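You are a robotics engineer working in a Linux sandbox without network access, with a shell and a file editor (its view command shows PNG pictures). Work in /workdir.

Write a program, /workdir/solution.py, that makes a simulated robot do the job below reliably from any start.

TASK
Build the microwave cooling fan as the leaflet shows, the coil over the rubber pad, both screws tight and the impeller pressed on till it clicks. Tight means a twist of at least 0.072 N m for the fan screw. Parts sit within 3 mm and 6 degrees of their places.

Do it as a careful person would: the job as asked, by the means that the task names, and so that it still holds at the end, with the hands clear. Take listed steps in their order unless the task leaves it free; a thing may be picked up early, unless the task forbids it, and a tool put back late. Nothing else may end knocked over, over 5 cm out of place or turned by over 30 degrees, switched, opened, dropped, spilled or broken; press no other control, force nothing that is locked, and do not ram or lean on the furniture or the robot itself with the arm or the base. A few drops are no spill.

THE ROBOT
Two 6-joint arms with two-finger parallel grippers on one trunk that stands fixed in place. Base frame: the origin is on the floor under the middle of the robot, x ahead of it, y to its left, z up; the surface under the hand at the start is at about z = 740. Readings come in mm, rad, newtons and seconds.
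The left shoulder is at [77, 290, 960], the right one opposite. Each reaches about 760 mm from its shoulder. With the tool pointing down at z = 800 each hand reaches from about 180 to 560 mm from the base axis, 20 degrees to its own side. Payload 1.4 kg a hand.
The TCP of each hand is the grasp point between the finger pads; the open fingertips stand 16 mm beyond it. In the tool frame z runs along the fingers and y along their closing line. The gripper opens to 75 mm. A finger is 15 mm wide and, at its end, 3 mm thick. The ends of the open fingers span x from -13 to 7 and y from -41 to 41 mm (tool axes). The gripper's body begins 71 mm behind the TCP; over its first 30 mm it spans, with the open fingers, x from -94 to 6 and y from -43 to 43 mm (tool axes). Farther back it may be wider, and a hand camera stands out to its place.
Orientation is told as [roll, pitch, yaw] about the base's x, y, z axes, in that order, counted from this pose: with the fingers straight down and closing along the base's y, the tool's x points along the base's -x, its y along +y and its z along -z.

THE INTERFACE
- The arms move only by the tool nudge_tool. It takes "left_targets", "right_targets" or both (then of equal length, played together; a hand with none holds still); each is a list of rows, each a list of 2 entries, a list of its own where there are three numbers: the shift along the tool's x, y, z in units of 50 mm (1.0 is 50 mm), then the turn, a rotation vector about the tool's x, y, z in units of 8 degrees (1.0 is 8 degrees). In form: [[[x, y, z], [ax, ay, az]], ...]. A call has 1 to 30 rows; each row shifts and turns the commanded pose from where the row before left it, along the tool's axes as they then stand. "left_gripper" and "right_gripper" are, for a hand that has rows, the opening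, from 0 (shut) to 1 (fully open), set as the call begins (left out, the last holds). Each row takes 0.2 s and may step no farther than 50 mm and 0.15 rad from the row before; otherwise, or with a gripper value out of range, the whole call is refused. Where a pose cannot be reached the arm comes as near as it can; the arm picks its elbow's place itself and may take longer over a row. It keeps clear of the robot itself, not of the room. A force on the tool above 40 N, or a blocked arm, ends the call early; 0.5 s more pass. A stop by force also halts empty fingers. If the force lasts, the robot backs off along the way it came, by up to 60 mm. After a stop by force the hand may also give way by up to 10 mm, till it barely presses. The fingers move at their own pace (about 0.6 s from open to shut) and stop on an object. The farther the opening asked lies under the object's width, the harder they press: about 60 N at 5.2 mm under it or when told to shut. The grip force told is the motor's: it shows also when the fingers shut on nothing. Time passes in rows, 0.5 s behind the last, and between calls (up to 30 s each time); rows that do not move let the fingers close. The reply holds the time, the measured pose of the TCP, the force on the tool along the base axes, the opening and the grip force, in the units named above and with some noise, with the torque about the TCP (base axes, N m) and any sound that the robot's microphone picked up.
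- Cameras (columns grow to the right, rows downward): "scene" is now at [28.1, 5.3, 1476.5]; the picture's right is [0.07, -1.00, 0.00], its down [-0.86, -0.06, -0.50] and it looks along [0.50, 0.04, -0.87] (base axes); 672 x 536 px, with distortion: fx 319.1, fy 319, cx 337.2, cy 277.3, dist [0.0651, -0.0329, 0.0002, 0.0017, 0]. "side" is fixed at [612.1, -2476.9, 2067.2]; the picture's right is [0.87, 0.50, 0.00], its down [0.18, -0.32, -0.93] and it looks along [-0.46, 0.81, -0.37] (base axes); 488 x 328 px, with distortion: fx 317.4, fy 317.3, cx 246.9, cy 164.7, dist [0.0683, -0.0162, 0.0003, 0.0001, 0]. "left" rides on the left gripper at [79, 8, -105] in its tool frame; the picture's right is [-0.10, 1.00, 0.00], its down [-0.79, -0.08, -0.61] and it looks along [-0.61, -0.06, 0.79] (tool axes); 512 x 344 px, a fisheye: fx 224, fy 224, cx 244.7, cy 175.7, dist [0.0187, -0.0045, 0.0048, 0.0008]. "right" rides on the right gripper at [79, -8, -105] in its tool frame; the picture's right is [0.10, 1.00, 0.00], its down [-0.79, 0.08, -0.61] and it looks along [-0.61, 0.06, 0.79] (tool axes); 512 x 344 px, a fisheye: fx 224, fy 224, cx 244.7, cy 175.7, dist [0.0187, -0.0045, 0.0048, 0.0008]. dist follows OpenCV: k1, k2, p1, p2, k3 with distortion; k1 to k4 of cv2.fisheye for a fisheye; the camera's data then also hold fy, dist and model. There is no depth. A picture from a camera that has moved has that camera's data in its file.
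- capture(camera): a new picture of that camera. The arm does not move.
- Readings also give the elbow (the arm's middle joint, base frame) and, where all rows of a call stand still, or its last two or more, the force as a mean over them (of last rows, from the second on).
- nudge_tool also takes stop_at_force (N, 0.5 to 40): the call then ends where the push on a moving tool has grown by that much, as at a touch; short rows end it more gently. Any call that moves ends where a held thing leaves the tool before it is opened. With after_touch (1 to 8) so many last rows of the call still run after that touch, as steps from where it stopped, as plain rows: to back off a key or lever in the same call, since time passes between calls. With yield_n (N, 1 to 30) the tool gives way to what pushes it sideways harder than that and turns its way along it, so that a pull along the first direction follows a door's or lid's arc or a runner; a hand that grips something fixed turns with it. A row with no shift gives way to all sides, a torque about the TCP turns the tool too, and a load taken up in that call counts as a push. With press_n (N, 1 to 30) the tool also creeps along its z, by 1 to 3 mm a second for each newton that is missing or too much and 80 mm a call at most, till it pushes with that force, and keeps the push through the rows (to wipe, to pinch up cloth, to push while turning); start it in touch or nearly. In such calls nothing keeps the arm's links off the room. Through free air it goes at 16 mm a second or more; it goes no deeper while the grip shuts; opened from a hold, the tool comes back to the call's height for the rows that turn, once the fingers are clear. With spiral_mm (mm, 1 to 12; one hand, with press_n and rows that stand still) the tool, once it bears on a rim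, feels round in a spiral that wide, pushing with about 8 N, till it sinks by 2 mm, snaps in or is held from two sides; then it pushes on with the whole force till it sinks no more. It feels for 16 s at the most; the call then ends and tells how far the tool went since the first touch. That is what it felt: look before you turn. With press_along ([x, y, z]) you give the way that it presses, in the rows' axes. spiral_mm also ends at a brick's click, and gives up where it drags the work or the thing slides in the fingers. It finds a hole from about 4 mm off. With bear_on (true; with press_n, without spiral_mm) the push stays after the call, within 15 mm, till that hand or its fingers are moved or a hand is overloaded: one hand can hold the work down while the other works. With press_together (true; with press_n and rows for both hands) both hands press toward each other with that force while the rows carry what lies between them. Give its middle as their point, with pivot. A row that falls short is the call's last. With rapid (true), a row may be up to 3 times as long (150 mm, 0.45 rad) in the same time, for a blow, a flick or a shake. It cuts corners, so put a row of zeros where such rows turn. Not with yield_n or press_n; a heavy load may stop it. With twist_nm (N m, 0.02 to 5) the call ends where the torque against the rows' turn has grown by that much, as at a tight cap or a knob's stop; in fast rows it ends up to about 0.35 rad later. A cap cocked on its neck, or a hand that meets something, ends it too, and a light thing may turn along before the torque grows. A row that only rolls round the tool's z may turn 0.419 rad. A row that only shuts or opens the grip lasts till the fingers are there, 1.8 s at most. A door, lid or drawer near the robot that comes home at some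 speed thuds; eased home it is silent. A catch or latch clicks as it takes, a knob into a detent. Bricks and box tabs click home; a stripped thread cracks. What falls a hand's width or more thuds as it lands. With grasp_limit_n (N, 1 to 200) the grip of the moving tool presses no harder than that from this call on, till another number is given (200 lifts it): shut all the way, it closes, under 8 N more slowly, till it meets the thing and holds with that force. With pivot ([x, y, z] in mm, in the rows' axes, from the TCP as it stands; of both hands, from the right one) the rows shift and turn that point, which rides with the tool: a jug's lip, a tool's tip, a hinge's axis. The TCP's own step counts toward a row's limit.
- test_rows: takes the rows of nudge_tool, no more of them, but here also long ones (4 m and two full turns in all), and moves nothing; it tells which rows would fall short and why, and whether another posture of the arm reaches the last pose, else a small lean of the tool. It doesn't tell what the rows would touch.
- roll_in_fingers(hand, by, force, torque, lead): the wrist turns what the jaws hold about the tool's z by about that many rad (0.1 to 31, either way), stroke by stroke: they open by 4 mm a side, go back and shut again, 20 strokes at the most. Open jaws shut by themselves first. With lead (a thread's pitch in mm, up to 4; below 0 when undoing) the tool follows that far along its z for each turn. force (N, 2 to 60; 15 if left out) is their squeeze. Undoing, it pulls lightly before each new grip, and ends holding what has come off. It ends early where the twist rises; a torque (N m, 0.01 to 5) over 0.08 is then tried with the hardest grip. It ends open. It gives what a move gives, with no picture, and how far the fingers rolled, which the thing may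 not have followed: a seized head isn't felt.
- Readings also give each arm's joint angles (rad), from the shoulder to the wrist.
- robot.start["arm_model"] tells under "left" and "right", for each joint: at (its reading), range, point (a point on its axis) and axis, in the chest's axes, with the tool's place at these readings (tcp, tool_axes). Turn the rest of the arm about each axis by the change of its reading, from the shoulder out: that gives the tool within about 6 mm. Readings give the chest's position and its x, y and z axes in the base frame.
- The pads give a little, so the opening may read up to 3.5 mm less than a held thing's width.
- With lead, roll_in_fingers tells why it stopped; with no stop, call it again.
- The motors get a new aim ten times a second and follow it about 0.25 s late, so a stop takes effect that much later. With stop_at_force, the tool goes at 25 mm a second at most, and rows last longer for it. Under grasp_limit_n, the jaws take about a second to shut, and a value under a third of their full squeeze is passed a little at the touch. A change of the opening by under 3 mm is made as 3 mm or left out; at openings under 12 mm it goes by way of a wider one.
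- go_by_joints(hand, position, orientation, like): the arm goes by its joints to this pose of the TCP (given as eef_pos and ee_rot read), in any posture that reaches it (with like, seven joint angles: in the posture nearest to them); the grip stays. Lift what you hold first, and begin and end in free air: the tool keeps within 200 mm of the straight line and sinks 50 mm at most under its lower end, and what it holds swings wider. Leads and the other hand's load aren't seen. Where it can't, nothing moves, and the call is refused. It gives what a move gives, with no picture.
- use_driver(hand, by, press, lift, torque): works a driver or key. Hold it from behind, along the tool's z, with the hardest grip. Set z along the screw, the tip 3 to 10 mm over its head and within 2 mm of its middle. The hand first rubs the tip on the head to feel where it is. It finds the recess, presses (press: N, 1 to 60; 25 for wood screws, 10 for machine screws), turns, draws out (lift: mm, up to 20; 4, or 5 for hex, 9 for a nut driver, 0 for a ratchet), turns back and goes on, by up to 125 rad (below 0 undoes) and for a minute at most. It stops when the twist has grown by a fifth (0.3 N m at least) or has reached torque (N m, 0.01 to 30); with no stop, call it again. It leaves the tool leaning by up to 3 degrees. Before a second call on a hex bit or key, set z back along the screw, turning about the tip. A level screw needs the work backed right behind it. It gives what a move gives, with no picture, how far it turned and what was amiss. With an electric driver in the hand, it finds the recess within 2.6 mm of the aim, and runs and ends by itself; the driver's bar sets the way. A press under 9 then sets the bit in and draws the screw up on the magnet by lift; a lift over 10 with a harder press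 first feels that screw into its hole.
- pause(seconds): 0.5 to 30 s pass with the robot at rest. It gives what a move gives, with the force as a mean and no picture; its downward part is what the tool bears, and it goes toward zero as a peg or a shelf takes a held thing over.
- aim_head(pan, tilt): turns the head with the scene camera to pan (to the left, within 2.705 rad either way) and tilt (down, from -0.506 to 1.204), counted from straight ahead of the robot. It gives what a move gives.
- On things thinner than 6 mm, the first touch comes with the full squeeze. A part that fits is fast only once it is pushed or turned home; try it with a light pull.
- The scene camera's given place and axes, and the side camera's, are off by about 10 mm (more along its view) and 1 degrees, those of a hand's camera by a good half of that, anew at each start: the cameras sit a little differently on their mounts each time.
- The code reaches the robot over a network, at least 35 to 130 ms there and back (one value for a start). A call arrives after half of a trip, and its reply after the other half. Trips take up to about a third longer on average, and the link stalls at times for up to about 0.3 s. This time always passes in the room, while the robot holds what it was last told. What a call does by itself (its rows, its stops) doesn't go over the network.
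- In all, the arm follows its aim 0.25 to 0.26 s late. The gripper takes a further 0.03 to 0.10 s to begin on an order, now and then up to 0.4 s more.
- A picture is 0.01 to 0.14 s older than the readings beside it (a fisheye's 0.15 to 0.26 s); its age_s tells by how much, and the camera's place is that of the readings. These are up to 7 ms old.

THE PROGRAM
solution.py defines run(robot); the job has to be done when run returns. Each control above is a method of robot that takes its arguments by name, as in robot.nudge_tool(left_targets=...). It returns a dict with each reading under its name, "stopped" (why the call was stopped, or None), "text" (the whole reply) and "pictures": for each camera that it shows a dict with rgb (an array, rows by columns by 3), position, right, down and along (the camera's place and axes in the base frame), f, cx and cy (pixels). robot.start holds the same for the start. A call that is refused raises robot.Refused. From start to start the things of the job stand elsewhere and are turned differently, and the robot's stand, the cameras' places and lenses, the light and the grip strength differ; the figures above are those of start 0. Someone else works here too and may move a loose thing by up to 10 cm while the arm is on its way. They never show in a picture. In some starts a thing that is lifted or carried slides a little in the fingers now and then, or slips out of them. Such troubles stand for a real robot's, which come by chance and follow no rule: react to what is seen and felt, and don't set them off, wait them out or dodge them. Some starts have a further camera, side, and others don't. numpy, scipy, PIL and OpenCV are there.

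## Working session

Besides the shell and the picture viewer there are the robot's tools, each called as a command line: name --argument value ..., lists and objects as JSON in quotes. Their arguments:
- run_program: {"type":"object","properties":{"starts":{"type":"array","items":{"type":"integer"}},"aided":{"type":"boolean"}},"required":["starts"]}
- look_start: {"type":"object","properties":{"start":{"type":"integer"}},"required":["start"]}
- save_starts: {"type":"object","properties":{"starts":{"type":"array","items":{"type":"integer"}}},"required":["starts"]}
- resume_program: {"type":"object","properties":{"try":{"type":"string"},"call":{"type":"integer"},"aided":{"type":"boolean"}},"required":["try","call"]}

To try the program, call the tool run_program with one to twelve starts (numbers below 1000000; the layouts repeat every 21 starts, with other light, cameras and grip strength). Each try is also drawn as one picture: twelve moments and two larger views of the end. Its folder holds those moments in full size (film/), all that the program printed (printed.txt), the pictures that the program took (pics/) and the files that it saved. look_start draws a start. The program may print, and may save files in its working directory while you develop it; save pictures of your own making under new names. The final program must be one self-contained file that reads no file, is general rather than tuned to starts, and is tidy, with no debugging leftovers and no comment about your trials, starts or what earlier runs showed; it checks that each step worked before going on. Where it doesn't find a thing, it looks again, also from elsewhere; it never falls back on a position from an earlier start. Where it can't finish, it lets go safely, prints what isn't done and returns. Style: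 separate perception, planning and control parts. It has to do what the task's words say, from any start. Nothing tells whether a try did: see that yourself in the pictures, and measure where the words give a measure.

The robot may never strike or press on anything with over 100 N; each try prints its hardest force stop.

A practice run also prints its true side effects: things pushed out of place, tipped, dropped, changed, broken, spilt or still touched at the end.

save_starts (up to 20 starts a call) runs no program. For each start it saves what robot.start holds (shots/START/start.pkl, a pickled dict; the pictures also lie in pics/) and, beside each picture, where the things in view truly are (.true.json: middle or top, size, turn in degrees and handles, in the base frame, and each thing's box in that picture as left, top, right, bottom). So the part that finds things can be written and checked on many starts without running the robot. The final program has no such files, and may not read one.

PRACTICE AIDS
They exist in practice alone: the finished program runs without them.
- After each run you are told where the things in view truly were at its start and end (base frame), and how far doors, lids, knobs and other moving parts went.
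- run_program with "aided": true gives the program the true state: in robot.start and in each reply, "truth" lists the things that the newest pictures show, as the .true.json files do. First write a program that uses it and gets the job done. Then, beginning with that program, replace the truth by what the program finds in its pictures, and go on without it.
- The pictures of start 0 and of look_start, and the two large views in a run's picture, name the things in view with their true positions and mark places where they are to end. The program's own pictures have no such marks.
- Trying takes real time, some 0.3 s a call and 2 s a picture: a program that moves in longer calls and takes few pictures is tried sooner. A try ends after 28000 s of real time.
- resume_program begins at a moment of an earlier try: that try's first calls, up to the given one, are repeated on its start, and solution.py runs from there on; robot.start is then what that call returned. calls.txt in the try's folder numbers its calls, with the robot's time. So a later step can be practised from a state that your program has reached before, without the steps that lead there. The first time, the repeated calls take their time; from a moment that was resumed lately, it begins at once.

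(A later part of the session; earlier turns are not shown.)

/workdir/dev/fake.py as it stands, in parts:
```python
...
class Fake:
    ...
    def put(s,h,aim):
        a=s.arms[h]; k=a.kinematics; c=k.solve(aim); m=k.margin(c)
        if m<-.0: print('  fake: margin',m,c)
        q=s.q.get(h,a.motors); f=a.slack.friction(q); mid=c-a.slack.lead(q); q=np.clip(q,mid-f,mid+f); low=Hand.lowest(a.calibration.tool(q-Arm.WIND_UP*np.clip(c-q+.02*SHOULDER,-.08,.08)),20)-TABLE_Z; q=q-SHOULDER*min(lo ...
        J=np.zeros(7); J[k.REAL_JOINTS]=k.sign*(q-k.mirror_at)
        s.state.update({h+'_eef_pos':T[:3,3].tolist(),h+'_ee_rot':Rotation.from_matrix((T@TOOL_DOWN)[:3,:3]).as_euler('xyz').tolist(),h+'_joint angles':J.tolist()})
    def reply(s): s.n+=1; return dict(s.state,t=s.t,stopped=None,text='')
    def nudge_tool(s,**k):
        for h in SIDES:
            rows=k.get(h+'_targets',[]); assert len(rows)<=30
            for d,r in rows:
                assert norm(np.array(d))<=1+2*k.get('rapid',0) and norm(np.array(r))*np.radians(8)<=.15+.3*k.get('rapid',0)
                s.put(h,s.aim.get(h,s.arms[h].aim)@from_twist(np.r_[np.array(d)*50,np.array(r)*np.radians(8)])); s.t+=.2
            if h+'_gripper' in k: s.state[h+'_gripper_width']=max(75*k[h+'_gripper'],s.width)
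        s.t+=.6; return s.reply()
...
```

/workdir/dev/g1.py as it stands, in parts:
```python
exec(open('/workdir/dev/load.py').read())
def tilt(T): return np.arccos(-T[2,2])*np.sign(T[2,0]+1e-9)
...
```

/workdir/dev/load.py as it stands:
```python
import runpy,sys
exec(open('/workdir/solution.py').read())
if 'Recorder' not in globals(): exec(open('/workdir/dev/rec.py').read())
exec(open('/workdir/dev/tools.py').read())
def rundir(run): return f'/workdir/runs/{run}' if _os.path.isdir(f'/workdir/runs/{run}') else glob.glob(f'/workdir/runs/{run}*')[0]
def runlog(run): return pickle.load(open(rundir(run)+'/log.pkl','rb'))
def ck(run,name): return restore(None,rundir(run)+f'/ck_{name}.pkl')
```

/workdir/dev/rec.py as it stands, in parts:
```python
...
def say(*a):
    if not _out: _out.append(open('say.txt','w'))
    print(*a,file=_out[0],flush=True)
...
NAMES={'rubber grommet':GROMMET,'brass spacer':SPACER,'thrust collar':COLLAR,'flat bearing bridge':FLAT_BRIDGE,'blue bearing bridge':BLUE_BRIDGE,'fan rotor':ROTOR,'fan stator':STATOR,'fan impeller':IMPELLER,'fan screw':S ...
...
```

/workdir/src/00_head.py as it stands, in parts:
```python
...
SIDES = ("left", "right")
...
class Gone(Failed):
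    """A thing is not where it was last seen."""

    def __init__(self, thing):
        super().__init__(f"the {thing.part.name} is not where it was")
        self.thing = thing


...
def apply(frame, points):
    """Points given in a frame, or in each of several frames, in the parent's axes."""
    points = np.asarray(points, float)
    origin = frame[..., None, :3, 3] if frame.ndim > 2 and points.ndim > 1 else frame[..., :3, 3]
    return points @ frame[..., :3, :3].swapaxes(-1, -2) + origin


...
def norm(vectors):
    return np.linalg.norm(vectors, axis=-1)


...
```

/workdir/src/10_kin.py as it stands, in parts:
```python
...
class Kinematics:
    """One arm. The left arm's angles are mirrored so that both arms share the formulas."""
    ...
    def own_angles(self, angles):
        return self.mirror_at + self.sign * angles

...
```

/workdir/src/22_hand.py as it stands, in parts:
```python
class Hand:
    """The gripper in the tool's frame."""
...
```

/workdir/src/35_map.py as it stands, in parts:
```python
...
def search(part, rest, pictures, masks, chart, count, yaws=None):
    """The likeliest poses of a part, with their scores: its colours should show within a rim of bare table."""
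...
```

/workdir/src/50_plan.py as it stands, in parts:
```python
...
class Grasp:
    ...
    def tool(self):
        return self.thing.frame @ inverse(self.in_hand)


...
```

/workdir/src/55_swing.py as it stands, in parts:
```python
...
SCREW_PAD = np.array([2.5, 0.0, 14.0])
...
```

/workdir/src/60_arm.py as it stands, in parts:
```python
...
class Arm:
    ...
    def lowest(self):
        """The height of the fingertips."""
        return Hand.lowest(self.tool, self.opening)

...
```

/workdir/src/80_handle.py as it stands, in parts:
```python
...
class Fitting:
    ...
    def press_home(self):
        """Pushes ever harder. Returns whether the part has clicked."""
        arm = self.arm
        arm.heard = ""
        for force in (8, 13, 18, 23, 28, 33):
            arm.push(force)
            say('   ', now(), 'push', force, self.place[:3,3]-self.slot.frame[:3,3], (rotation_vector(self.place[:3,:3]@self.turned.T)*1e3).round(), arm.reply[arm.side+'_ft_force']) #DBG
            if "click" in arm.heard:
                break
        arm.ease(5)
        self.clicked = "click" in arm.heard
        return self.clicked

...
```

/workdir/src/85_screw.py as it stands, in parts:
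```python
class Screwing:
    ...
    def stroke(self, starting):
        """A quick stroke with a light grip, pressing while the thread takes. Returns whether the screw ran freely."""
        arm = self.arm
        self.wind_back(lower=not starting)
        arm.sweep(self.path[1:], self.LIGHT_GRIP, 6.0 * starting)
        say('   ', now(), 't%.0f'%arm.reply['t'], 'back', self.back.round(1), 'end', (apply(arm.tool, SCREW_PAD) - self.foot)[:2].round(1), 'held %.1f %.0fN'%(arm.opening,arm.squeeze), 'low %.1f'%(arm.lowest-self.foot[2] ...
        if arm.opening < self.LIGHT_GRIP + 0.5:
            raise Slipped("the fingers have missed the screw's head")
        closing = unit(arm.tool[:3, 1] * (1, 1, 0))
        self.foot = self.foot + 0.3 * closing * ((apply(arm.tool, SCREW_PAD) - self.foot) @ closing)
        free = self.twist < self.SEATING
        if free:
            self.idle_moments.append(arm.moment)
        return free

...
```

```bash
cd /workdir && free -m; cat /sys/fs/cgroup/memory.max 2>/dev/null; awk '/SWING/{n++} n>=1{print}' runs/024_start211/say.txt | grep -v "wrist\|land\|resight\|~.*base\|CHECKP\|truth\|>>" | sed 's/  */ /g; s/twist/tw/; s/tighten/T/' | cut -c1-128 | head -100
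```

```text
               total        used        free      shared  buff/cache   available
Mem:            3984         311        3738          13         118        3673
Swap:              0           0           0
[553] SWING right [-0.75 0.65] [-0.06 0. 2.76 2.79 0.7 ]
 ~ [555] screw q0.65 n45 d [-0.1 0.2 -0.4] [0 0 0] [-22.7 -2.8 65.58]
 ~ [557] screw q0.42 n46 d [ 0.1 -0. 2.1] [0 0 0] [-22.42 -2.6 67.66]
 idle [0.04, 0.04, 0.05]
 [563] t974 back [ 0.3 -0.1 2.5 2.5] end [ 1.7 -0.9] held 7.8 39N low 2.3 tw 0.007 (z75 y-13 t0)
 [565] t980 back [ 0.6 -1.4 0.8 0.8] end [-0.2 -0.6] held 8.2 15N low 1.1 tw 0.055 (z75 y-94 t0)
 T [570] [1.9 0.4 1. 0.6] roll 0.07 tw 0.045 held 7.6 58N (z75 y-98 t0)
 T [571] roll 0.19 tw 0.015 held 7.6 58N (z75 y-105 t0)
 T [572] roll 0.44 tw 0.045 held 7.6 58N (z75 y-118 t0)
 T [573] roll 0.56 tw -0.005 held 7.6 58N (z75 y-125 t0)
 T [574] roll 0.81 tw 0.025 held 7.6 58N (z75 y-139 t0)
 T [575] roll 1.06 tw -0.035 held 7.6 58N (z75 y-153 t0)
 T [576] roll 1.32 tw 0.035 held 7.6 58N (z75 y-168 t0)
 [578] t999 back [ 0.6 -0.2 1. 1. ] end [ 0.3 -0.4] held 7.8 40N low 0.9 tw 0.045 (z75 y109 t0)
 T [581] [ 0.6 -0.6 0.8 0.8] roll 0.07 tw 0.045 held 7.6 58N (z75 y105 t0)
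 T [582] roll 0.19 tw -0.015 held 7.6 58N (z75 y98 t0)
 T [583] roll 0.44 tw 0.035 held 7.6 57N (z75 y83 t0)
 T [584] roll 0.69 tw 0.045 held 7.6 58N (z75 y68 t0)
 T [585] roll 0.82 tw 0.045 held 7.6 58N (z75 y61 t0)
 T [586] roll 0.94 tw 0.005 held 7.6 58N (z74 y54 t0)
 T [587] roll 1.18 tw 0.015 held 7.6 58N (z74 y39 t0)
 T [588] roll 1.43 tw 0.045 held 7.6 58N (z74 y25 t0)
 [590] t1016 back [1.5 0.2 1.2 1.2] end [ 1. -0.2] held 8.2 16N low 0.7 tw 0.075 (z74 y-55 t0)
 T [594] [-0.1 -2. 0.8 0.8] roll 0.07 tw 0.025 held 7.6 57N (z74 y-59 t0)
 T [595] roll 0.32 tw 0.015 held 7.6 58N (z74 y-74 t0)
 T [596] roll 0.57 tw 0.015 held 7.6 58N (z74 y-89 t0)
 T [597] roll 0.82 tw 0.045 held 7.6 58N (z74 y-103 t0)
 T [598] roll 0.94 tw -0.015 held 7.6 58N (z74 y-111 t0)
 T [599] roll 1.19 tw 0.055 held 7.6 58N (z74 y-125 t0)
 T [600] roll 1.32 tw 0.015 held 7.6 58N (z74 y-133 t0)
 [602] t1035 back [ 0.4 -0.9 1.2 1.2] end [-0.5 0. ] held 8.1 15N low 1.0 tw 0.055 (z74 y148 t0)
 T [605] [ 0.3 -0.8 0.9 0.9] roll 0.08 tw 0.015 held 7.6 58N (z74 y143 t0)
 T [606] roll 0.32 tw 0.045 held 7.6 58N (z74 y129 t0)
 T [607] roll 0.45 tw 0.025 held 7.6 58N (z74 y122 t0)
 T [608] roll 0.70 tw 0.035 held 7.6 58N (z74 y107 t0)
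 T [609] roll 0.94 tw 0.015 held 7.6 58N (z74 y93 t0)
 T [610] roll 1.19 tw 0.025 held 7.6 58N (z74 y79 t0)
 T [611] roll 1.45 tw 0.055 held 7.6 59N (z74 y64 t0)
 [614] t1055 back [-1.4 -0.8 1.3 1.3] end [-1.2 0.3] held 7.8 39N low 1.2 tw 0.055 (z74 y-13 t0)
 T [617] [ 0.9 -0.3 1.2 1.2] roll 0.08 tw 0.005 held 7.8 58N (z74 y-19 t0)
 T [618] roll 0.32 tw 0.005 held 7.8 58N (z74 y-33 t0)
 T [619] roll 0.57 tw 0.045 held 7.8 58N (z73 y-47 t0)
 T [620] roll 0.70 tw 0.005 held 7.8 58N (z73 y-55 t0)
 T [621] roll 0.94 tw 0.005 held 7.8 58N (z73 y-69 t0)
 T [622] roll 1.19 tw 0.045 held 7.8 58N (z73 y-83 t0)
 T [623] roll 1.32 tw -0.005 held 7.8 58N (z73 y-91 t0)
 [625] t1072 back [ 0.8 -0.5 0.9 0.9] end [-0.5 0.2] held 8.2 15N low 0.8 tw 0.045 (z73 y-170 t0)
 T [629] [0.3 0.7 1.2 1.2] roll 0.08 tw 0.045 held 7.6 58N (z73 y-176 t0)
 T [630] roll 0.19 tw -0.005 held 7.6 58N (z73 y178 t0)
 T [631] roll 0.44 tw 0.025 held 7.6 58N (z73 y163 t0)
 T [632] roll 0.69 tw 0.045 held 7.6 58N (z73 y148 t0)
 T [633] roll 0.81 tw -0.005 held 7.6 58N (z73 y141 t0)
 T [634] roll 1.06 tw 0.055 held 7.6 58N (z73 y126 t0)
 T [635] roll 1.18 tw 0.005 held 7.6 58N (z73 y119 t0)
 [637] t1090 back [ 0.8 -1.1 0.8 0.8] end [-1.2 0.4] held 7.9 38N low 1.1 tw 0.015 (z73 y38 t0)
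 [640] t1098 back [1.8 1.2 0.9 0.9] end [10. 1.9] held 5.8 0N low 0.7 tw 0.012 (z73 y-17 t0)
 SLIP [640]
 ~ [643] screw q0.25 n44 d [-0. -0.1 -2.1] [0 0 0] [-22.44 -2.7 65.52]
 [646] t1107 back [0.7 0.8 0.6 0.6] end [0.4 0.7] held 8.2 15N low 0.6 tw 0.042 (z73 y-107 t0)
 T [650] [-0.5 0.1 1.2 1.2] roll 0.08 tw 0.002 held 7.8 58N (z73 y-112 t0)
 T [651] roll 0.32 tw -0.018 held 7.8 58N (z73 y-126 t0)
 T [652] roll 0.57 tw 0.012 held 7.8 59N (z72 y-140 t0)
 T [653] roll 0.82 tw 0.032 held 7.8 58N (z72 y-155 t0)
 T [654] roll 1.07 tw 0.042 held 7.8 58N (z72 y-169 t0)
 T [655] roll 1.20 tw 0.032 held 7.8 58N (z72 y-177 t0)
 [658] t1127 back [0.8 0.5 0.5 0.5] end [ 3.6 -0. ] held 8.2 15N low 0.4 tw 0.072 (z72 y97 t0)
 T [661] [1.2 0.5 1.1 1.1] roll 0.08 tw 0.032 held 7.6 58N (z72 y92 t0)
 T [662] roll 0.32 tw 0.012 held 7.6 58N (z72 y78 t0)
 T [663] roll 0.57 tw 0.022 held 7.6 58N (z72 y63 t0)
 T [664] roll 0.82 tw 0.002 held 7.6 58N (z72 y48 t0)
 T [665] roll 1.07 tw 0.022 held 7.6 59N (z72 y34 t0)
 T [666] roll 1.31 tw 0.012 held 7.6 58N (z72 y19 t0)
 [669] t1145 back [0.6 1. 0.5 0.5] end [8.9 3.3] held 5.4 0N low 0.4 tw 0.022 (z72 y-83 t0)
 SLIP [669]
 ~ [672] screw q0.52 n44 d [-0. 0.2 -3.9] [0 0 0] [-22.73 -2.75 63.8 ]
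 [674] t1153 back [1.1 0.6 0.4 0.4] end [-0.7 1.3] held 7.6 42N low 0.4 tw 0.022 (z72 y-166 t0)
 T [679] [1.8 1.4 0.7 0.7] roll 0.08 tw 0.028 held 7.6 57N (z72 y180 t0)
 T [680] roll 0.31 tw 0.038 held 7.6 58N (z72 y166 t0)
 T [681] roll 0.57 tw 0.028 held 7.6 58N (z72 y151 t0)
 T [682] roll 0.81 tw 0.058 held 7.6 59N (z71 y136 t0)
 T [683] roll 0.94 tw 0.038 held 7.6 58N (z71 y129 t0)
 T [684] roll 1.19 tw 0.038 held 7.6 57N (z71 y114 t0)
 [687] t1174 back [-0.1 -0. 0.4 0.4] end [3.6 0.7] held 8.1 12N low 0.5 tw 0.028 (z71 y-7 t0)
 [690] t1182 back [-0.3 0.4 0.9 0.9] end [-1.1 1. ] held 8.2 12N low 0.4 tw 0.014 (z71 y-81 t0)
 [692] t1187 back [1. 0.4 1. 1. ] end [-0.6 0.8] held 8.1 9N low 0.6 tw 0.022 (z71 y-160 t0)
 [694] t1193 back [1.6 0.5 0.9 0.9] end [0.1 0.3] held 8.1 11N low 0.3 tw 0.010 (z71 y119 t0)
 [697] t1201 back [-0.4 -0.1 1.2 1.2] end [-1.2 0.5] held 8.2 12N low 0.4 tw 0.009 (z71 y88 t0)
 [700] t1208 back [0.1 1.2 0.6 0.6] end [-1.6 0.3] held 8.2 11N low 0.3 tw 0.018 (z71 y86 t0)
 [704] t1218 back [1.2 0. 0.5 0.5] end [-1.5 0.1] held 8.2 11N low 0.4 tw -0.013 (z71 y85 t0)
 T [707] [1.4 0.4 1.1 1.1] roll 0.07 tw 0.058 held 7.3 58N (z71 y80 t0)
 T [708] roll 0.19 tw 0.088 held 7.3 58N (z71 y74 t0)
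 T [709] roll 0.30 tw 0.068 held 7.3 58N (z71 y67 t0)
 T [710] roll 0.42 tw 0.108 held 7.3 58N (z71 y61 t0)
 T [711] roll 0.47 tw 0.088 held 7.3 58N (z71 y59 t0)
 T [712] roll 0.59 tw 0.108 held 7.3 58N (z71 y57 t0)
 T [713] roll 0.65 tw 0.098 held 7.3 58N (z71 y57 t0)
 T [714] roll 0.76 tw 0.068 held 7.3 58N (z71 y57 t0)
 T [715] roll 0.88 tw 0.178 held 7.3 58N (z71 y53 t0)
 ~ [719] screw q0.50 n44 d [-0. -0. 2.3] [0 0 0] [-22.46 -2.67 66.06]
[719] TROUBLE the screw is tight before its head is down
```

```bash
cd /workdir && grep -c "out of reach" runs/024_*/say.txt; grep -h "SWING\|out of reach" runs/024_start219/say.txt | cut -c1-150 | awk '/SWING/{print; n=0; next} n++<2{print}'; python - <<'E'
import re,glob,numpy as np
for f in sorted(glob.glob('/workdir/runs/02[1-4]*/say.txt')):
    # unwrap true yaw of each standing screw over the strokes
    prev=None; tot=0; rows=[]
    for l in open(f):
        if 'SWING' in l:
            if rows: print(f.split('/')[3],' '.join(rows))
            rows=[]; prev=None; tots=[0,0]; lastz=None
        if (' back ' in l and ' end ' in l) or 'tighten [' in l:
            s=[(int(a),int(b)) for a,b,c in re.findall(r'\(z(\d+) y(-?\d+) t(\d+)\)',l)]
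            if len(s)==1:
                if prev is not None:
                    d=(prev-s[0][1]+30)%360-30; tot+=d
                else: tot=0
                prev=s[0][1]
                if not rows or s[0][0]!=lastz: rows.append('z%d@%d'%(s[0][0],tot))
                lastz=s[0][0]; end=tot
    if rows: print(f.split('/')[3],' '.join(rows))
E
python - <<'E'
import pickle
s,l=pickle.load(open('/workdir/runs/024_start219/log.pkl','rb'))
print(s['arm_model']['left']['range'])
E
cat runs/024_start219/printed.txt | tail -12 | cut -c1-250
```

```text
runs/024_start210/say.txt:0
runs/024_start211/say.txt:0
runs/024_start213/say.txt:0
runs/024_start215/say.txt:2
runs/024_start218/say.txt:0
runs/024_start219/say.txt:3
runs/024_start220/say.txt:0
runs/024_start226/say.txt:0
[590] SWING left [-1.95 -0.65] [-0.06 -0.08  2.79  0.78  1.01]
    >> [702] nudge_tool left hand out of reach, approached as far as the arm can: row 1 (row 1: joint 6 at its end (1 is at the shoulder); short by 3.
[763] SWING left [-1.95 -0.65] [-0.06 -0.08  2.79  0.82  1.01]
[819] SWING right [-0.75  0.75] [0.   0.   2.7  1.89 0.77]
[849] SWING left [-0.55  0.65] [0.   0.   2.89 2.67 0.91]
[985] SWING right [-1.95 -0.85] [-0.06  0.    2.72  2.25  0.61]
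    >> [1035] nudge_tool left hand out of reach, approached as far as the arm can: row 11 (row 11: joint 6 at its end (1 is at the shoulder); short by
    >> [1047] nudge_tool left hand out of reach, approached as far as the arm can: row 1 (row 1: joint 6 at its end (1 is at the shoulder); short by 6
021_start1 z75@0 z74@324 z73@791 z72@1253 z71@1655
021_start7 z75@0 z74@359
024_start211 z75@0 z74@293 z73@754 z72@1207 z71@1651
024_start211 z71@0
024_start211 z71@0
024_start211 z71@0
024_start211 z71@0
024_start211 z71@0
024_start211 z71@0 z70@0 z71@0 z70@0 z71@-1 z70@-1 z71@-2
024_start211 z71@0 z70@-1 z71@-1
024_start211 z71@0
024_start211 z71@0
024_start211 z71@0
024_start211 z71@0
024_start213 z78@0 z79@-10
[[-2.58309, 3.01942], [-1.53589, 2.05949], [0.0, 0.0], [0.03491, 3.05433], [-1.53589, 1.53589], [0.03491, 3.10669], [-2.05949, 2.05949]]
Trouble: the blue bridge does not go onto the rotor.
Trouble: the fingers have missed the screw's head.
Trouble: the fingers have missed the screw's head.
Trouble: the screw is tight before its head is down.
Trouble: the collar does not go onto the rotor.
Trouble: the collar is not in its place.
Trouble: no collar lies within reach.
Trouble: no collar lies within reach.
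Trouble: no collar lies within reach.
Trouble: no collar lies within reach.
Given up, as no collar lies within reach. Not done: fit the collar; fit the impeller.
```

```bash
cd /workdir && cat > /tmp/q.py <<'E'
exec(open('/workdir/dev/load.py').read())
run,ckn,side,a,b=sys.argv[1],sys.argv[2],sys.argv[3],int(sys.argv[4]),int(sys.argv[5])
crew=ck(run,ckn); arm=crew.arms[SIDES.index(side)]
s,l=runlog(run)
for i in range(a,b+1):
    n,k,r=l[i-1]
    if n=='capture': continue
    q=arm.kinematics.own_angles(np.array(r[side+'_joint angles'])[Kinematics.REAL_JOINTS]); T=arm.calibration.tool(q)
    print(i,n[:5],len(k.get(side+'_targets',[])),'R' if k.get('rapid') else ' ','t%.1f'%r['t'],'q',(q*1000).round().astype(int),'low %.1f'%(Hand.lowest(T,15)-816),'pad',apply(T,SCREW_PAD)[:2].round(1),'w%.1f'%r[side+'_gripper_width'],'F',r[side+'_ft_force'][2])
E
python /tmp/q.py 024_start213 12 left 607 630; echo; python /tmp/q.py 024_start219 12 left 640 680
```

```text
608 nudge 8   t1018.5 q [-593  969  939 1154 1833 1351] low 6.0 pad [469.7  31. ] w22.1 F 1.0
610 nudge 7 R t1020.6 q [-593  969  929 1082 1768  859] low 9.1 pad [471.4  31.7] w16.1 F 0.1
611 nudge 7   t1022.6 q [-593  969  927 1082 1758  792] low 9.6 pad [469.8  32.4] w16.1 F -1.2
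612 nudge 3 R t1023.9 q [-593  969  925 1164 1824 1248] low 9.5 pad [467.2  33. ] w16.1 F -0.6
613 nudge 3 R t1025.1 q [-593  969  913 1246 1838 1649] low 12.6 pad [467.7  32.7] w16.1 F -0.5
614 nudge 3 R t1026.3 q [-593  969  911 1276 1819 1946] low 13.1 pad [473.5  29.8] w16.1 F -0.5
615 nudge 10 R t1028.9 q [-595  969  911 1096 1765  853] low 13.6 pad [472.   30.6] w16.1 F -0.1
616 nudge 7   t1030.9 q [-595  969  906 1096 1747  763] low 15.1 pad [470.8  31.8] w16.1 F -0.6
617 nudge 7   t1032.9 q [-595  969  904 1096 1735  691] low 15.7 pad [469.2  32.4] w16.1 F -0.2
618 nudge 10 R t1035.7 q [-593  993  906 1293 1816 1948] low 3.3 pad [468.8  33.6] w6.0 F 0.9
619 nudge 2   t1036.6 q [-595  993  904 1297 1817 1951] low 3.9 pad [467.9  32.7] w6.0 F -1.2
620 nudge 1   t1037.6 q [-593  991  904 1297 1819 1951] low 4.8 pad [468.4  33.1] w16.1 F -0.5
622 nudge 10 R t1040.3 q [-595  991  902 1115 1767  859] low 5.4 pad [467.8  33.2] w16.1 F -0.5
623 nudge 10 R t1042.9 q [-595 1009  888 1316 1803 1939] low 0.3 pad [466.8  36.7] w6.0 F 1.4
624 nudge 2   t1043.9 q [-593 1007  887 1314 1805 1946] low 1.5 pad [468.2  36.4] w6.0 F -0.2
625 nudge 1   t1044.8 q [-595 1007  887 1314 1803 1944] low 1.5 pad [467.8  36. ] w16.1 F -0.5
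627 nudge 10 R t1047.8 q [-593 1007  885 1115 1772  848] low 2.0 pad [469.5  31.8] w16.1 F 0.3
628 nudge 7   t1049.7 q [-595 1007  883 1115 1760  799] low 2.7 pad [468.3  32.1] w16.1 F 1.2
629 nudge 10 R t1052.3 q [-595 1014  881 1325 1802 1939] low -0.3 pad [466.1  37.5] w6.0 F 2.2
630 nudge 2   t1053.3 q [-595 1012  878 1325 1800 1946] low 1.4 pad [467.4  36.9] w6.0 F 0.7

640 nudge 2 R t1124.0 q [ -532   824  1225  1096  1514 -1845] low 1.7 pad [450.2  55.8] w7.8 F -0.4
641 nudge 2 R t1125.0 q [ -532   824  1225  1052  1500 -1595] low 1.6 pad [450.2  55.8] w7.6 F 0.6
642 nudge 2 R t1126.0 q [ -532   824  1225  1009  1501 -1344] low 1.4 pad [449.8  56.1] w7.8 F 0.3
643 nudge 2 R t1127.0 q [ -532   824  1225   965  1524 -1094] low 1.5 pad [449.3  55.1] w7.8 F 0.1
644 nudge 2 R t1128.0 q [-531  824 1225  925 1554 -845] low 1.6 pad [449.8  55.6] w7.8 F -0.2
645 nudge 2 R t1128.9 q [-532  826 1225  894 1597 -599] low 0.9 pad [449.1  55.6] w7.8 F -0.5
646 nudge 11 R t1131.7 q [ -531   824  1225  1124  1536 -1902] low 2.0 pad [445.   55.7] w15.9 F -1.0
647 nudge 6   t1133.5 q [ -529   826  1223  1107  1526 -1866] low 1.5 pad [448.8  56. ] w15.9 F -1.3
648 nudge 11 R t1136.3 q [-531  826 1225  897 1601 -627] low 1.0 pad [448.5  54.5] w8.3 F -0.2
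649 nudge 11 R t1139.1 q [ -527   826  1223  1121  1542 -1897] low 1.8 pad [446.2  55.8] w15.2 F -2.1
650 nudge 6   t1141.0 q [ -525   826  1215  1114  1533 -1859] low 3.7 pad [449.4  56.1] w15.2 F -0.9
651 nudge 5   t1142.6 q [ -527   838  1211  1114  1531 -1827] low -0.7 pad [447.4  56.1] w12.2 F 3.6
652 nudge 2   t1143.5 q [ -525   836  1206  1115  1533 -1808] low 1.5 pad [448.2  56. ] w12.2 F 0.1
653 nudge 11 R t1146.3 q [-524  836 1206  916 1611 -621] low 1.6 pad [449.1  56. ] w8.5 F -0.5
654 nudge 11 R t1149.3 q [ -524   836  1204  1138  1554 -1897] low 2.4 pad [446.2  54.9] w15.4 F 0.0
655 nudge 7   t1151.3 q [ -524   836  1204  1138  1543 -1972] low 1.9 pad [450.5  56.5] w15.4 F -1.1
656 nudge 11 R t1154.1 q [-524  838 1204  915 1611 -627] low 1.3 pad [449.7  55.4] w7.8 F 0.3
657 nudge 11 R t1156.9 q [ -522   838  1203  1134  1554 -1895] low 1.8 pad [447.5  55.2] w15.9 F 0.2
658 nudge 7   t1158.9 q [ -522   838  1204  1133  1547 -1927] low 1.3 pad [449.5  56.2] w15.9 F 0.0
659 nudge 11 R t1161.7 q [-524  838 1204  916 1617 -623] low 1.4 pad [448.9  54.8] w8.3 F 0.3
660 nudge 11 R t1164.5 q [ -522   838  1199  1145  1559 -1901] low 2.9 pad [446.  55.] w15.2 F -1.6
661 nudge 6   t1166.2 q [ -520   838  1196  1145  1545 -1868] low 3.3 pad [447.   57.8] w15.2 F 0.4
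662 nudge 7   t1168.3 q [ -520   838  1194  1140  1547 -1864] low 3.9 pad [448.3  56.6] w15.2 F -1.0
663 nudge 5   t1169.9 q [ -520   848  1196  1133  1547 -1840] low -1.1 pad [447.1  56.9] w12.2 F 2.4
664 nudge 2   t1170.9 q [ -518   845  1194  1129  1547 -1817] low 0.9 pad [448.3  56.8] w12.2 F -0.8
665 nudge 11 R t1173.8 q [-520  843 1194  927 1627 -620] low 2.0 pad [448.7  55.1] w8.3 F -2.5
666 nudge 11 R t1176.6 q [ -518   845  1194  1150  1568 -1899] low 1.3 pad [445.6  55.5] w15.2 F -1.0
667 nudge 6   t1178.3 q [ -517   845  1189  1138  1555 -1871] low 2.2 pad [449.7  55.9] w15.2 F -0.8
668 nudge 5   t1179.9 q [ -517   853  1187  1138  1555 -1841] low -0.8 pad [447.9  56.3] w12.2 F 3.4
669 nudge 2   t1180.9 q [ -517   850  1178  1140  1555 -1819] low 2.8 pad [449.3  55.2] w12.2 F -1.3
670 nudge 11 R t1183.7 q [-518  848 1176  949 1632 -625] low 4.5 pad [448.2  55.2] w7.8 F -0.2
671 nudge 11 R t1186.5 q [ -517   850  1171  1175  1573 -1897] low 4.9 pad [445.4  55. ] w16.1 F -1.0
672 nudge 6   t1188.3 q [ -517   850  1154  1173  1559 -1871] low 8.7 pad [450.3  54.6] w15.9 F -1.0
673 nudge 5   t1189.9 q [ -517   873  1152  1171  1559 -1841] low -1.0 pad [447.4  55.8] w12.0 F 3.4
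674 nudge 2   t1190.8 q [ -517   869  1150  1171  1559 -1826] low 1.3 pad [447.7  55.3] w12.0 F 0.2
675 nudge 11 R t1193.7 q [-518  869 1152  967 1634 -627] low 1.3 pad [448.1  54.8] w8.3 F -0.1
676 nudge 11 R t1196.5 q [ -515   869  1147  1192  1571 -1901] low 2.2 pad [446.8  55.8] w15.2 F -1.2
677 nudge 7   t1198.5 q [ -517   869  1138  1194  1561 -1970] low 3.9 pad [452.2  55.4] w15.2 F -1.3
678 nudge 7   t1200.4 q [ -515   869  1138  1194  1561 -1847] low 4.3 pad [447.1  56.6] w15.2 F -0.2
679 nudge 5   t1202.0 q [ -515   885  1127  1192  1559 -1819] low -0.2 pad [447.5  56.4] w12.2 F 3.6
680 nudge 2   t1203.0 q [ -515   881  1114  1194  1559 -1798] low 4.8 pad [450.   54.6] w12.2 F 0.0
```

```bash
cd /workdir
cat src/50_plan.py
```

```text
# ======================================================================
# Planning: free space
# ======================================================================

class Relief:
    """The heights of all that stands on the bench, to keep the hands clear of it."""

    # Grades of clearance: the room (mm) round the fingers and round the hand's casing.
    GRADES = ((1.5, 5.0), (3.0, 8.0), (5.0, 12.0), (8.0, 16.0))
    PENALTY = np.array([np.inf, 3.0, 1.2, 0.3, 0.0])

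    def __init__(self, things, clutter, vacated=None):
        self.heights = clutter.copy()
        for thing in things:
            points = apply(thing.frame, thing.part.shape.skin)
            np.maximum.at(self.heights, BENCH.cells(points), points[:, 2].astype(np.float32))
        if vacated is not None:
            footprint = np.zeros(BENCH.size, np.uint8)
            cells = BENCH.cells(apply(vacated.frame, vacated.part.shape.skin))
            footprint[cells] = 1
            self.heights[footprint > 0] = 0

    @lru_cache(maxsize=12)
    def widened(self, room):
        return cv2.dilate(self.heights, BENCH.disc(room + 0.6))

    def clears(self, points, room):
        return (points[..., 2] > self.widened(room)[BENCH.cells(points)] + room / 4).all(-1)

    def grade(self, tools, opening):
        """From 0, where the hand would hit something, to 4, where it has ample room."""
        fingers, casing = apply(tools, Hand.finger_points(round(opening))), apply(tools, Hand.casing_points())
        above = casing[..., 2].min(-1) - TABLE_Z
        return sum(self.clears(fingers, near) & self.clears(casing, far) & (above > far) for near, far in self.GRADES)


SHOULDER = np.eye(6)[1]
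FOLDED = (-0.14, 2.06, 1.12, np.pi / 2, 0.0)


def joint_line(start, end):
    return np.linspace(start, end, 3 + int(np.abs(end - start).max() / 0.05))


def straight(calibration, start, end):
    """Joint angles along a straight line of the hand, or None where it is out of reach."""
    twist = to_twist(inverse(start) @ end)
    shares = np.linspace(0, 1, 3 + int(max(norm(twist[:3]), 300 * norm(twist[3:])) / 8))
    path, margins = calibration.joints(np.array([blend(start, end, share) for share in shares]))
    return path if margins.min() > 0.01 else None


def raised(calibration, tool, height):
    """The pose this much higher: straight up as far as that is in easy reach, and the rest by the shoulder."""
    shares = np.linspace(1, 0, 9)
    joints, margins = calibration.joints(np.array([moved(tool, share * height * UP) for share in shares]))
    k = np.argmax(margins >= min(margins[-1], 0.04))
    return calibration.tool(joints[k] + SHOULDER * (1 - shares[k]) * height / calibration.kinematics.jacobian(joints[k])[2, 1])


def plan_transit(calibration, relief, start, end, opening, load=None):
    """A way from one posture to another that keeps the hand, and the points of its load, over everything."""
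    def is_free(path, grade, room):
        tools = calibration.tool(path)
        points = apply(tools, Hand.finger_points(round(opening))[::9] if load is None else load.points)
        return (calibration.kinematics.margin(path).min() > least_margin and relief.grade(tools, opening).min() >= grade
                and relief.clears(points, room).all() and points[..., 2].min() > TABLE_Z + room)

    least_margin = min(0.015, *calibration.kinematics.margin(np.array([start, end]))) - 0.008
    lifts = sorted(itertools.product((0.0, 0.08, 0.16, 0.28, 0.45), repeat=2), key=sum)
    folded = [np.r_[np.clip(q[0], -0.9, 0.9), FOLDED] for q in (start, end)]
    for (grade, room), detour in itertools.product(((4, 14.0), (2, 8.0), (1, 2.0)), ([], folded)):
        for first, second in lifts:
            stops = [start, start - first * SHOULDER, *detour, end - second * SHOULDER, end]
            up, *across, down = (joint_line(*pair) for pair in zip(stops, stops[1:]))
            if is_free(np.vstack(across), grade, room) and (grade == 1 or is_free(np.vstack([up[1:], down[:-1]]), 1, 2.0)):
                return np.vstack([up, *across, down])
    raise Failed("there is no free way for the arm")


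def plan_view(arm, target, relief, distance, earlier=()):
    """A posture in which the camera looks at the target, as unlike the earlier postures as may be; or None."""
    tools = (turn(2, HEADINGS)[:, None] @ turn(1, np.arange(-1.0, 0.4, 0.15)) @ TOOL_DOWN).reshape(-1, 4, 4)
    sight = unit(np.array([-0.2, 0.0, 1.0]))
    tools[:, :3, 3] = target - apply(tools, arm.calibration.mount[:3, 3] + distance * sight)
    joints, margins = arm.calibration.joints(tools)
    costs = 2 + 2 * (tools[:, 2, :3] @ sight) + 0.1 * norm(joints - arm.joints) + 0.03 / np.maximum(margins, 0.01)
    if len(earlier):
        costs -= np.minimum(norm((joints[:, None] - earlier) * (2, 1, 1, 1, 1, 0.5)).min(1), 1.5)
    usable = (margins > 0.08) & (Hand.lowest(tools, Hand.FULL_OPENING) > TABLE_Z + 35)
    if usable.any():
        usable[usable] = relief.grade(moved(tools[usable], -20 * UP), Hand.FULL_OPENING) == 4
    return joints[usable][costs[usable].argmin()] if usable.any() else None


# ======================================================================
# Planning: grasps
# ======================================================================

@dataclass
class Grasp:
    """How a hand takes a thing: the thing's pose in the tool's frame, and how wide the fingers come."""

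    arm: object
    thing: Thing
    grip: Grip
    in_hand: np.ndarray
    on_table: bool = False
    askew: float = 0.0
    opening: float = 0.0
    cost: float = 0.0

    @property
    def tool(self):
        return self.thing.frame @ inverse(self.in_hand)


@dataclass
class Transfer:
    """A grasp and the pose to which it brings the thing: into its slot, or to a better place on the table.

    A grasp without a grip drags the thing there.
    """

    grasp: Grasp
    goal: np.ndarray
    cost: float
    relay: bool = False


PITCHES = np.r_[-0.8, -0.76, np.arange(-0.7, 0.75, 0.1)]
MOST_TILT = 0.83
PICK_HOVER = 32.0
PLACE_HOVER = 20.0
RELEASE_ROOM = 7.0
DRAG = 45.0
HANDY_SPOT = np.array([340.0, 0.0])


def closing_lines(frame, grip, rough):
    """The ways in which the pads may close. A lying screw is taken with its tip in sight, unless only to move it."""
    if grip.axis is not None:
        lines = frame[:3, grip.axis] * np.array([[1], [-1]])
    elif abs(frame[2, 2]) > 0.9:
        lines = np.c_[np.cos(HEADINGS), np.sin(HEADINGS)] @ frame[:3, :2].T
    else:
        lines = unit(np.cross(UP, frame[:3, 2])) * np.array([[1], [-1]])[:1 + rough]
    return lines[np.abs(lines[:, 2]) < 0.45]


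def list_grasps(arm, thing, rough):
    grasps = []
    for grip in thing.part.grips:
        for askew, line in itertools.product(lattice(0.25, grip.swivel * rough)[:, 0], closing_lines(thing.frame, grip, rough)):
            line = apply(turn(2, askew), line)
            down = unit(line * line[2] - UP)
            point = thing.middle if askew else apply(thing.frame, grip.point)
            tools = pose(np.c_[np.cross(line, down), line, down], point) @ turn(1, PITCHES) @ shift(*-Hand.PAD)
            depths = TABLE_Z - Hand.lowest(tools, grip.width)
            grasps += [Grasp(arm, thing, grip, inverse(moved(tool, depth * UP * (depth > -2))) @ thing.frame, depth > -2, askew)
                       for tool, depth in zip(tools, depths)]
    return grasps


def posture_cost(arm, tools, rise):
    """What speaks against these poses of the hand, each with the line above it; infinite if out of reach."""
    joints, margins = arm.calibration.joints(tools)
    above, margins_above = arm.calibration.joints(moved(tools, rise * UP))
    margins = np.minimum(margins, margins_above)
    tilt = np.arccos(np.clip(-tools[..., 2, 2], -1, 1))
    stretch = np.maximum(1 - np.minimum(arm.kinematics.bend(joints), arm.kinematics.bend(above)) / 0.7, 0)
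    costs = 0.04 / np.maximum(margins, 0.025) + tilt ** 2 + 1.5 * stretch ** 2 + mishap_cost(arm, joints)
    return np.where(margins > 0.025, costs, np.inf), joints


def mishap_cost(arm, joints):
    """Grows for postures like those in which something has gone wrong."""
    return sum(2.5 * np.exp(-norm((joints - mishap) / (0.15, 0.3, 0.5, 0.4, 0.4, 0.6)) ** 2) for mishap in arm.mishaps)


def usable_grasps(arm, thing, relief, rough=False):
    """The grasps that this arm reaches, each with the opening that leaves most room."""
    usable = []
    for (grip, askew), group in itertools.groupby(list_grasps(arm, thing, rough), lambda grasp: (grasp.grip, grasp.askew)):
        grasps = list(group)
        tools = thing.frame @ inverse(np.array([grasp.in_hand for grasp in grasps]))
        costs = posture_cost(arm, tools, PICK_HOVER)[0] + grip.cost + abs(askew)
        near = np.flatnonzero(np.isfinite(costs))
        if len(near):
            openings = np.minimum(grip.width + np.array([22, 15, 10]) + 20 * min(abs(askew), 0.6), Hand.FULL_OPENING)
            penalties = np.array([Relief.PENALTY[relief.grade(moved(tools[near], 2 * UP), opening)] for opening in openings])
            usable += [replace(grasps[i], opening=openings[each.argmin()], cost=costs[i] + each.min())
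                       for i, each in zip(near, penalties.T) if np.isfinite(each.min())]
    return usable


def plan_transfer(grasps, goals, relief, rise, goal_costs=0.0, precise=False):
    """The best pair of a grasp, all being by one arm, and a goal pose of the thing; or None."""
    if not grasps:
        return None
    tools = goals @ inverse(np.array([grasp.in_hand for grasp in grasps]))[:, None]
    costs, joints = posture_cost(grasps[0].arm, tools, rise)
    costs += np.array([grasp.cost for grasp in grasps])[:, None] + goal_costs
    if precise:
        costs += np.where(-tools[..., 2, 2] > np.cos(MOST_TILT), 0.6 * np.cos(joints[..., 5]) ** 2, np.inf)
    widths = np.array([grasp.grip.width for grasp in grasps])
    best = Transfer(None, None, np.inf)
    order = np.argsort(costs, axis=None)[:3000]
    for batch in np.array_split(order, 1 + len(order) // 100):
        rows, columns = np.unravel_index(batch, costs.shape)
        totals = costs[rows, columns]
        if not totals[0] < best.cost:
            break
        for width in set(widths[rows[np.isfinite(totals)]]):
            same = (widths[rows] == width) & np.isfinite(totals)
            opening = min(width + RELEASE_ROOM, Hand.FULL_OPENING)
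            totals[same] += Relief.PENALTY[relief.grade(moved(tools[rows[same], columns[same]], 4 * UP), opening)]
        k = totals.argmin()
        if totals[k] < best.cost:
            best = Transfer(grasps[rows[k]], goals[columns[k]], totals[k])
    return best if best.grasp else None


def plan_fitting(grasps, slot, bench, relief):
    """The best way to bring a thing straight into its slot, or None."""
    angles = np.arange(0, 2 * np.pi - 0.01, slot.part.period) if slot.part.keyed else HEADINGS
    rise = bench.top + PLACE_HOVER - slot.seat
    return plan_transfer(grasps, bench.base.frame @ slot.frame @ turn(2, angles), relief, rise, precise=True)


def free_spots(bench, relief, radius, count):
    """Roomy places on the bare table that both arms reach well."""
    centres = BENCH.centres()
    room = depth_inside(bench.bare & (relief.heights == 0)) - radius
    costs = norm(centres - HANDY_SPOT) / 120 - np.minimum(room, 45) / 15 + 100 * (room < 12)
    spots = []
    for _ in range(count):
        spots.append(centres[np.unravel_index(costs.argmin(), costs.shape)])
        costs[norm(centres - spots[-1]) < 110] = np.inf
    return spots


def lying(part, spot, yaw):
    """A part at rest on the table with its middle over this spot."""
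    thing = Thing(part, planar(0, 0, yaw) @ part.rest)
    return Thing(part, moved(thing.frame, np.r_[spot - thing.middle[:2], 0]))


def plan_parking(arm, bench):
    """A pose on the bare table for the load of this arm."""
    load, relief = arm.load, bench.relief()
    spots = free_spots(bench, relief, load.part.shape.ball[1], 3)
    goals = np.array([lying(load.part, spot, yaw).frame for spot in spots for yaw in HEADINGS])
    transfer = plan_transfer([Grasp(arm, load.at(arm.tool), load.grip, load.in_hand)], goals, relief, PICK_HOVER)
    if transfer is None:
        raise Failed(f"there is no room to put the {load.part.name} down")
    return transfer.goal


def plan_relay(grasp_sets, arms, bench, relief, slot):
    """The best way to set a thing down where it is easier to bring into its slot, or None."""
    part, goals, goal_costs = slot.part, [], []
    is_round = not part.keyed and lean(part.rest) < 1
    for spot in free_spots(bench, relief, part.shape.ball[1], 2):
        for index, yaw in enumerate(HEADINGS):
            thing = lying(part, spot, yaw)
            if index == 0 or not is_round:
                onward = cheapest(plan_fitting(usable_grasps(arm, thing, relief), slot, bench, relief) for arm in arms)
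            goals.append(thing.frame)
            goal_costs.append(onward.cost if onward else 12.0)
    best = cheapest(plan_transfer(grasps, np.array(goals), relief, PICK_HOVER, np.array(goal_costs)) for grasps in grasp_sets)
    return best and replace(best, relay=True, cost=0.5 * best.cost + 1.5)


def plan_drag(arm, thing, relief):
    """The best way to pull a small thing nearer with the shut fingers, set down behind it; or None."""
    outward, skin = unit((thing.middle - arm.kinematics.root) * (1, 1, 0)), apply(thing.frame, thing.part.shape.skin)
    pulls = np.linspace(0, DRAG, 4)[:, None] * outward
    if thing.radius > 35 or not relief.clears(skin + UP - pulls[1:, None], 3.0).all():
        return None
    far_side = ((skin - thing.middle) @ outward).max()
    behind = planar(*(thing.middle + (far_side + 7) * outward)[:2], np.arctan2(outward[1], outward[0]))
    tools = behind @ turn(1, -np.arange(0.4, 1.0, 0.05))[:, None] @ turn(2, HEADINGS) @ TOOL_DOWN @ shift(0, 0, -Hand.TIP)
    tools = tools.reshape(-1, 4, 4)
    tools[:, 2, 3] += TABLE_Z - Hand.lowest(tools, 0)
    joints, margins = arm.calibration.joints(tools)
    grades = np.min([relief.grade(moved(tools, 2 * UP - pull), 0) for pull in pulls], 0)
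    costs = 0.1 / np.maximum(margins, 0.015) + tools[:, 2, 2] + Relief.PENALTY[grades] + mishap_cost(arm, joints)
    costs[margins < 0.015] = np.inf
    if np.isfinite(costs.min()):
        grasp = Grasp(arm, thing, None, inverse(tools[costs.argmin()]) @ thing.frame, on_table=True)
        return Transfer(grasp, moved(thing.frame, -pulls[-1]), costs.min(), relay=True)
    return None


def plan_gathering(arms, bench):
    """A drag for a part that is out of easy reach, or will be once the assembly has grown; or None."""
    for thing in bench.loose:
        relief = bench.foreseen(thing.part).relief(thing, lenient=True)
        if not any(grasp.cost < 4.5 for arm in arms for grasp in usable_grasps(arm, thing, relief, rough=True)):
            transfer = cheapest(plan_drag(arm, thing, bench.relief(thing, lenient=True)) for arm in arms)
            if transfer:
                return transfer
    return None


def plan_clearing(arms, bench, thing, reach):
    """The best way to move aside a heavier loose part that lies within this reach of a thing, or None."""
    points = apply(thing.frame, thing.part.shape.skin[::5])
    for other in bench.loose:
        if other.part.mass > thing.part.mass and other.part.shape.distance(apply(inverse(other.frame), points)).min() < reach:
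            relief, slot = bench.relief(other, lenient=True), next(slot for slot in LEAFLET if slot.part is other.part)
            transfer = plan_relay([usable_grasps(arm, other, relief, rough=True) for arm in arms], arms, bench, relief, slot)
            if transfer:
                return transfer
    return None


def plan_taking(arms, bench, things, slot):
    """The best way to bring one of these things into the slot, or else to a better place; or None."""
    options = []
    for lenient, relay in itertools.product((False, True), repeat=2):
        for thing in things:
            relief = bench.relief(thing, lenient)
            sets = [usable_grasps(arm, thing, relief, rough=relay) for arm in arms]
            best = (plan_relay(sets, arms, bench, relief, slot) if relay and any(sets) else
                    cheapest(plan_fitting(grasps, slot, bench, relief) for grasps in sets))
            options.append(best and replace(best, cost=best.cost + lenient))
        if cheapest(options) and cheapest(options).cost < 2.2 + 1.5 * relay + lenient:
            break
    return cheapest(options)


def plan_fetch(arms, bench, slot):
    """The best next move toward filling a slot, or None. What lies on the part is moved off it first."""
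    things = [thing for thing in bench.loose if thing.part is slot.part]
    return (cheapest(plan_clearing(arms, bench, thing, 1.0) for thing in things)
            or plan_taking(arms, bench, things, slot)
            or cheapest(plan_drag(arm, thing, bench.relief(thing, lenient=True)) for arm in arms for thing in things)
            or cheapest(plan_clearing(arms, bench, thing, 50.0) for thing in things))


def cheapest(transfers):
    return min(filter(None, transfers), key=lambda transfer: transfer.cost, default=None)


def least_seen(arm, bench, pictures):
    """The place on this arm's side of the bench where one more picture adds most."""
    centres = BENCH.centres()
    sharpness = np.sqrt(BENCH.fuse(pictures, [picture.clear for picture in pictures], BARE, 1)[1])
    table = (cv2.blur(bench.bare.astype(np.float32), (41, 41)) > 0.4) & (norm(centres - bench.base.middle[:2]) < 440)
    own = table & (centres[..., 1] * np.sign(arm.kinematics.root[1]) > -20)
    gain = cv2.blur(own * np.maximum(1 - sharpness, 0) ** 2, (111, 111))
    gain[~own | (norm(centres - arm.kinematics.root[:2]) > 640)] = 0
    return np.r_[centres[np.unravel_index(gain.argmax(), gain.shape)], TABLE_Z]
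```

```bash
cd /workdir && cat > /tmp/q2.py <<'E'
exec(open('/workdir/dev/load.py').read())
import re
for d in sorted(glob.glob('/workdir/runs/024_*')):
    s,l=pickle.load(open(d+'/log.pkl','rb')); L=open(d+'/say.txt').read().split('\n'); plan=None; n=0
    for i,x in enumerate(L):
        if ' PLAN ' in x: plan=x
        if 'TROUBLE' in x and 'not where it was' in x and 'rotor' not in x:
            c=int(x[1:x.index(']')]); name=re.search('the (.*) is not',x)[1]
            tr=l[c-1][2].get('truth',[]); key=[k for k,v in NAMES.items() if v.name==name][0]
            m=np.array([float(v) for v in re.search(r'\[([^\]]*)\] tilt',plan)[1].split()])
            near=sorted([(round(norm(np.array(t['centre'])-m)),t['tilt']) for t in tr if t['name']==key])
            print(d[-3:],c,name,near if name!='base' else '',[re.sub(' +',' ',y.split(name)[1])[:60] for y in L[i-2:i] if name in y and '~' in y][-1:])
E
python /tmp/q2.py; grep -h "~.*\] base q" runs/024_*/say.txt | awk '{print substr($4,2,3)}' | sort | uniq -c | tr '\n' ' '
```

```text
211 229 base  [' q0.54 n255 d [ 0.4 -0.4 1.3] [6 2 3]']
213 198 spacer [(77, 0), (157, 0), (157, 0), (301, 0)] [' q0.19 n30 d [-22.1 -23.9 0. ] [0 0 0] colour 0.00']
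215 160 flat bridge [(71, 0)] [' q0.15 n90 d [24.5 16.6 0.4] [ 0 0 -365] colour 0.00']
215 236 spacer [(16, 0), (86, 0), (275, 0), (342, 0)] [' q0.43 n32 d [ 1.8 -0.6 -0. ] [0 0 0] colour 0.50']
215 461 screw [(8, 79), (205, 80)] [' q0.08 n0 d [ 2.5 -0.7 0. ] [ 0 0 -127]']
215 546 screw [(12, 80), (153, 31)] [' q-0.00 n0 d [24.3 41.8 0. ] [ 0 0 3015]']
215 556 screw [(12, 80), (153, 31)] [' q-0.00 n0 d [-1.6 27.3 0. ] [ 0 0 -2925]']
215 589 screw [(16, 80), (154, 31)] [' q0.15 n0 d [ 7.8 -20.5 0. ] [ 0 0 2184]']
215 598 screw [(12, 80), (154, 31)] [' q-0.13 n0 d [ 9.6 28.1 0. ] [ 0 0 3052]']
226 95 grommet [(9, 0), (120, 90)] [' q0.70 n85 d [ 1.7 -1. -0.2] [0 0 0] colour 0.11']
226 105 grommet [(9, 0), (120, 90)] [' q0.70 n85 d [-1.8 3.2 -0. ] [0 0 0] colour 0.16']
226 152 base  [' q0.54 n295 d [-2.2 -1.9 0.2] [3 7 0]']
226 219 base  [' q0.54 n257 d [0.1 0.2 0.7] [ 1 -4 2]']
226 254 base  [' q0.55 n247 d [-0.4 0.3 0.9] [ 0 -1 1]']
226 283 base  [' q0.54 n245 d [ 2. -1. 0.5] [ 2 9 -4]']
226 327 base  [' q0.54 n239 d [ 0.6 0.4 -0.5] [-5 1 -2]']
     14 0.5     105 0.6     342 0.7     127 0.8      16 0.9 
```

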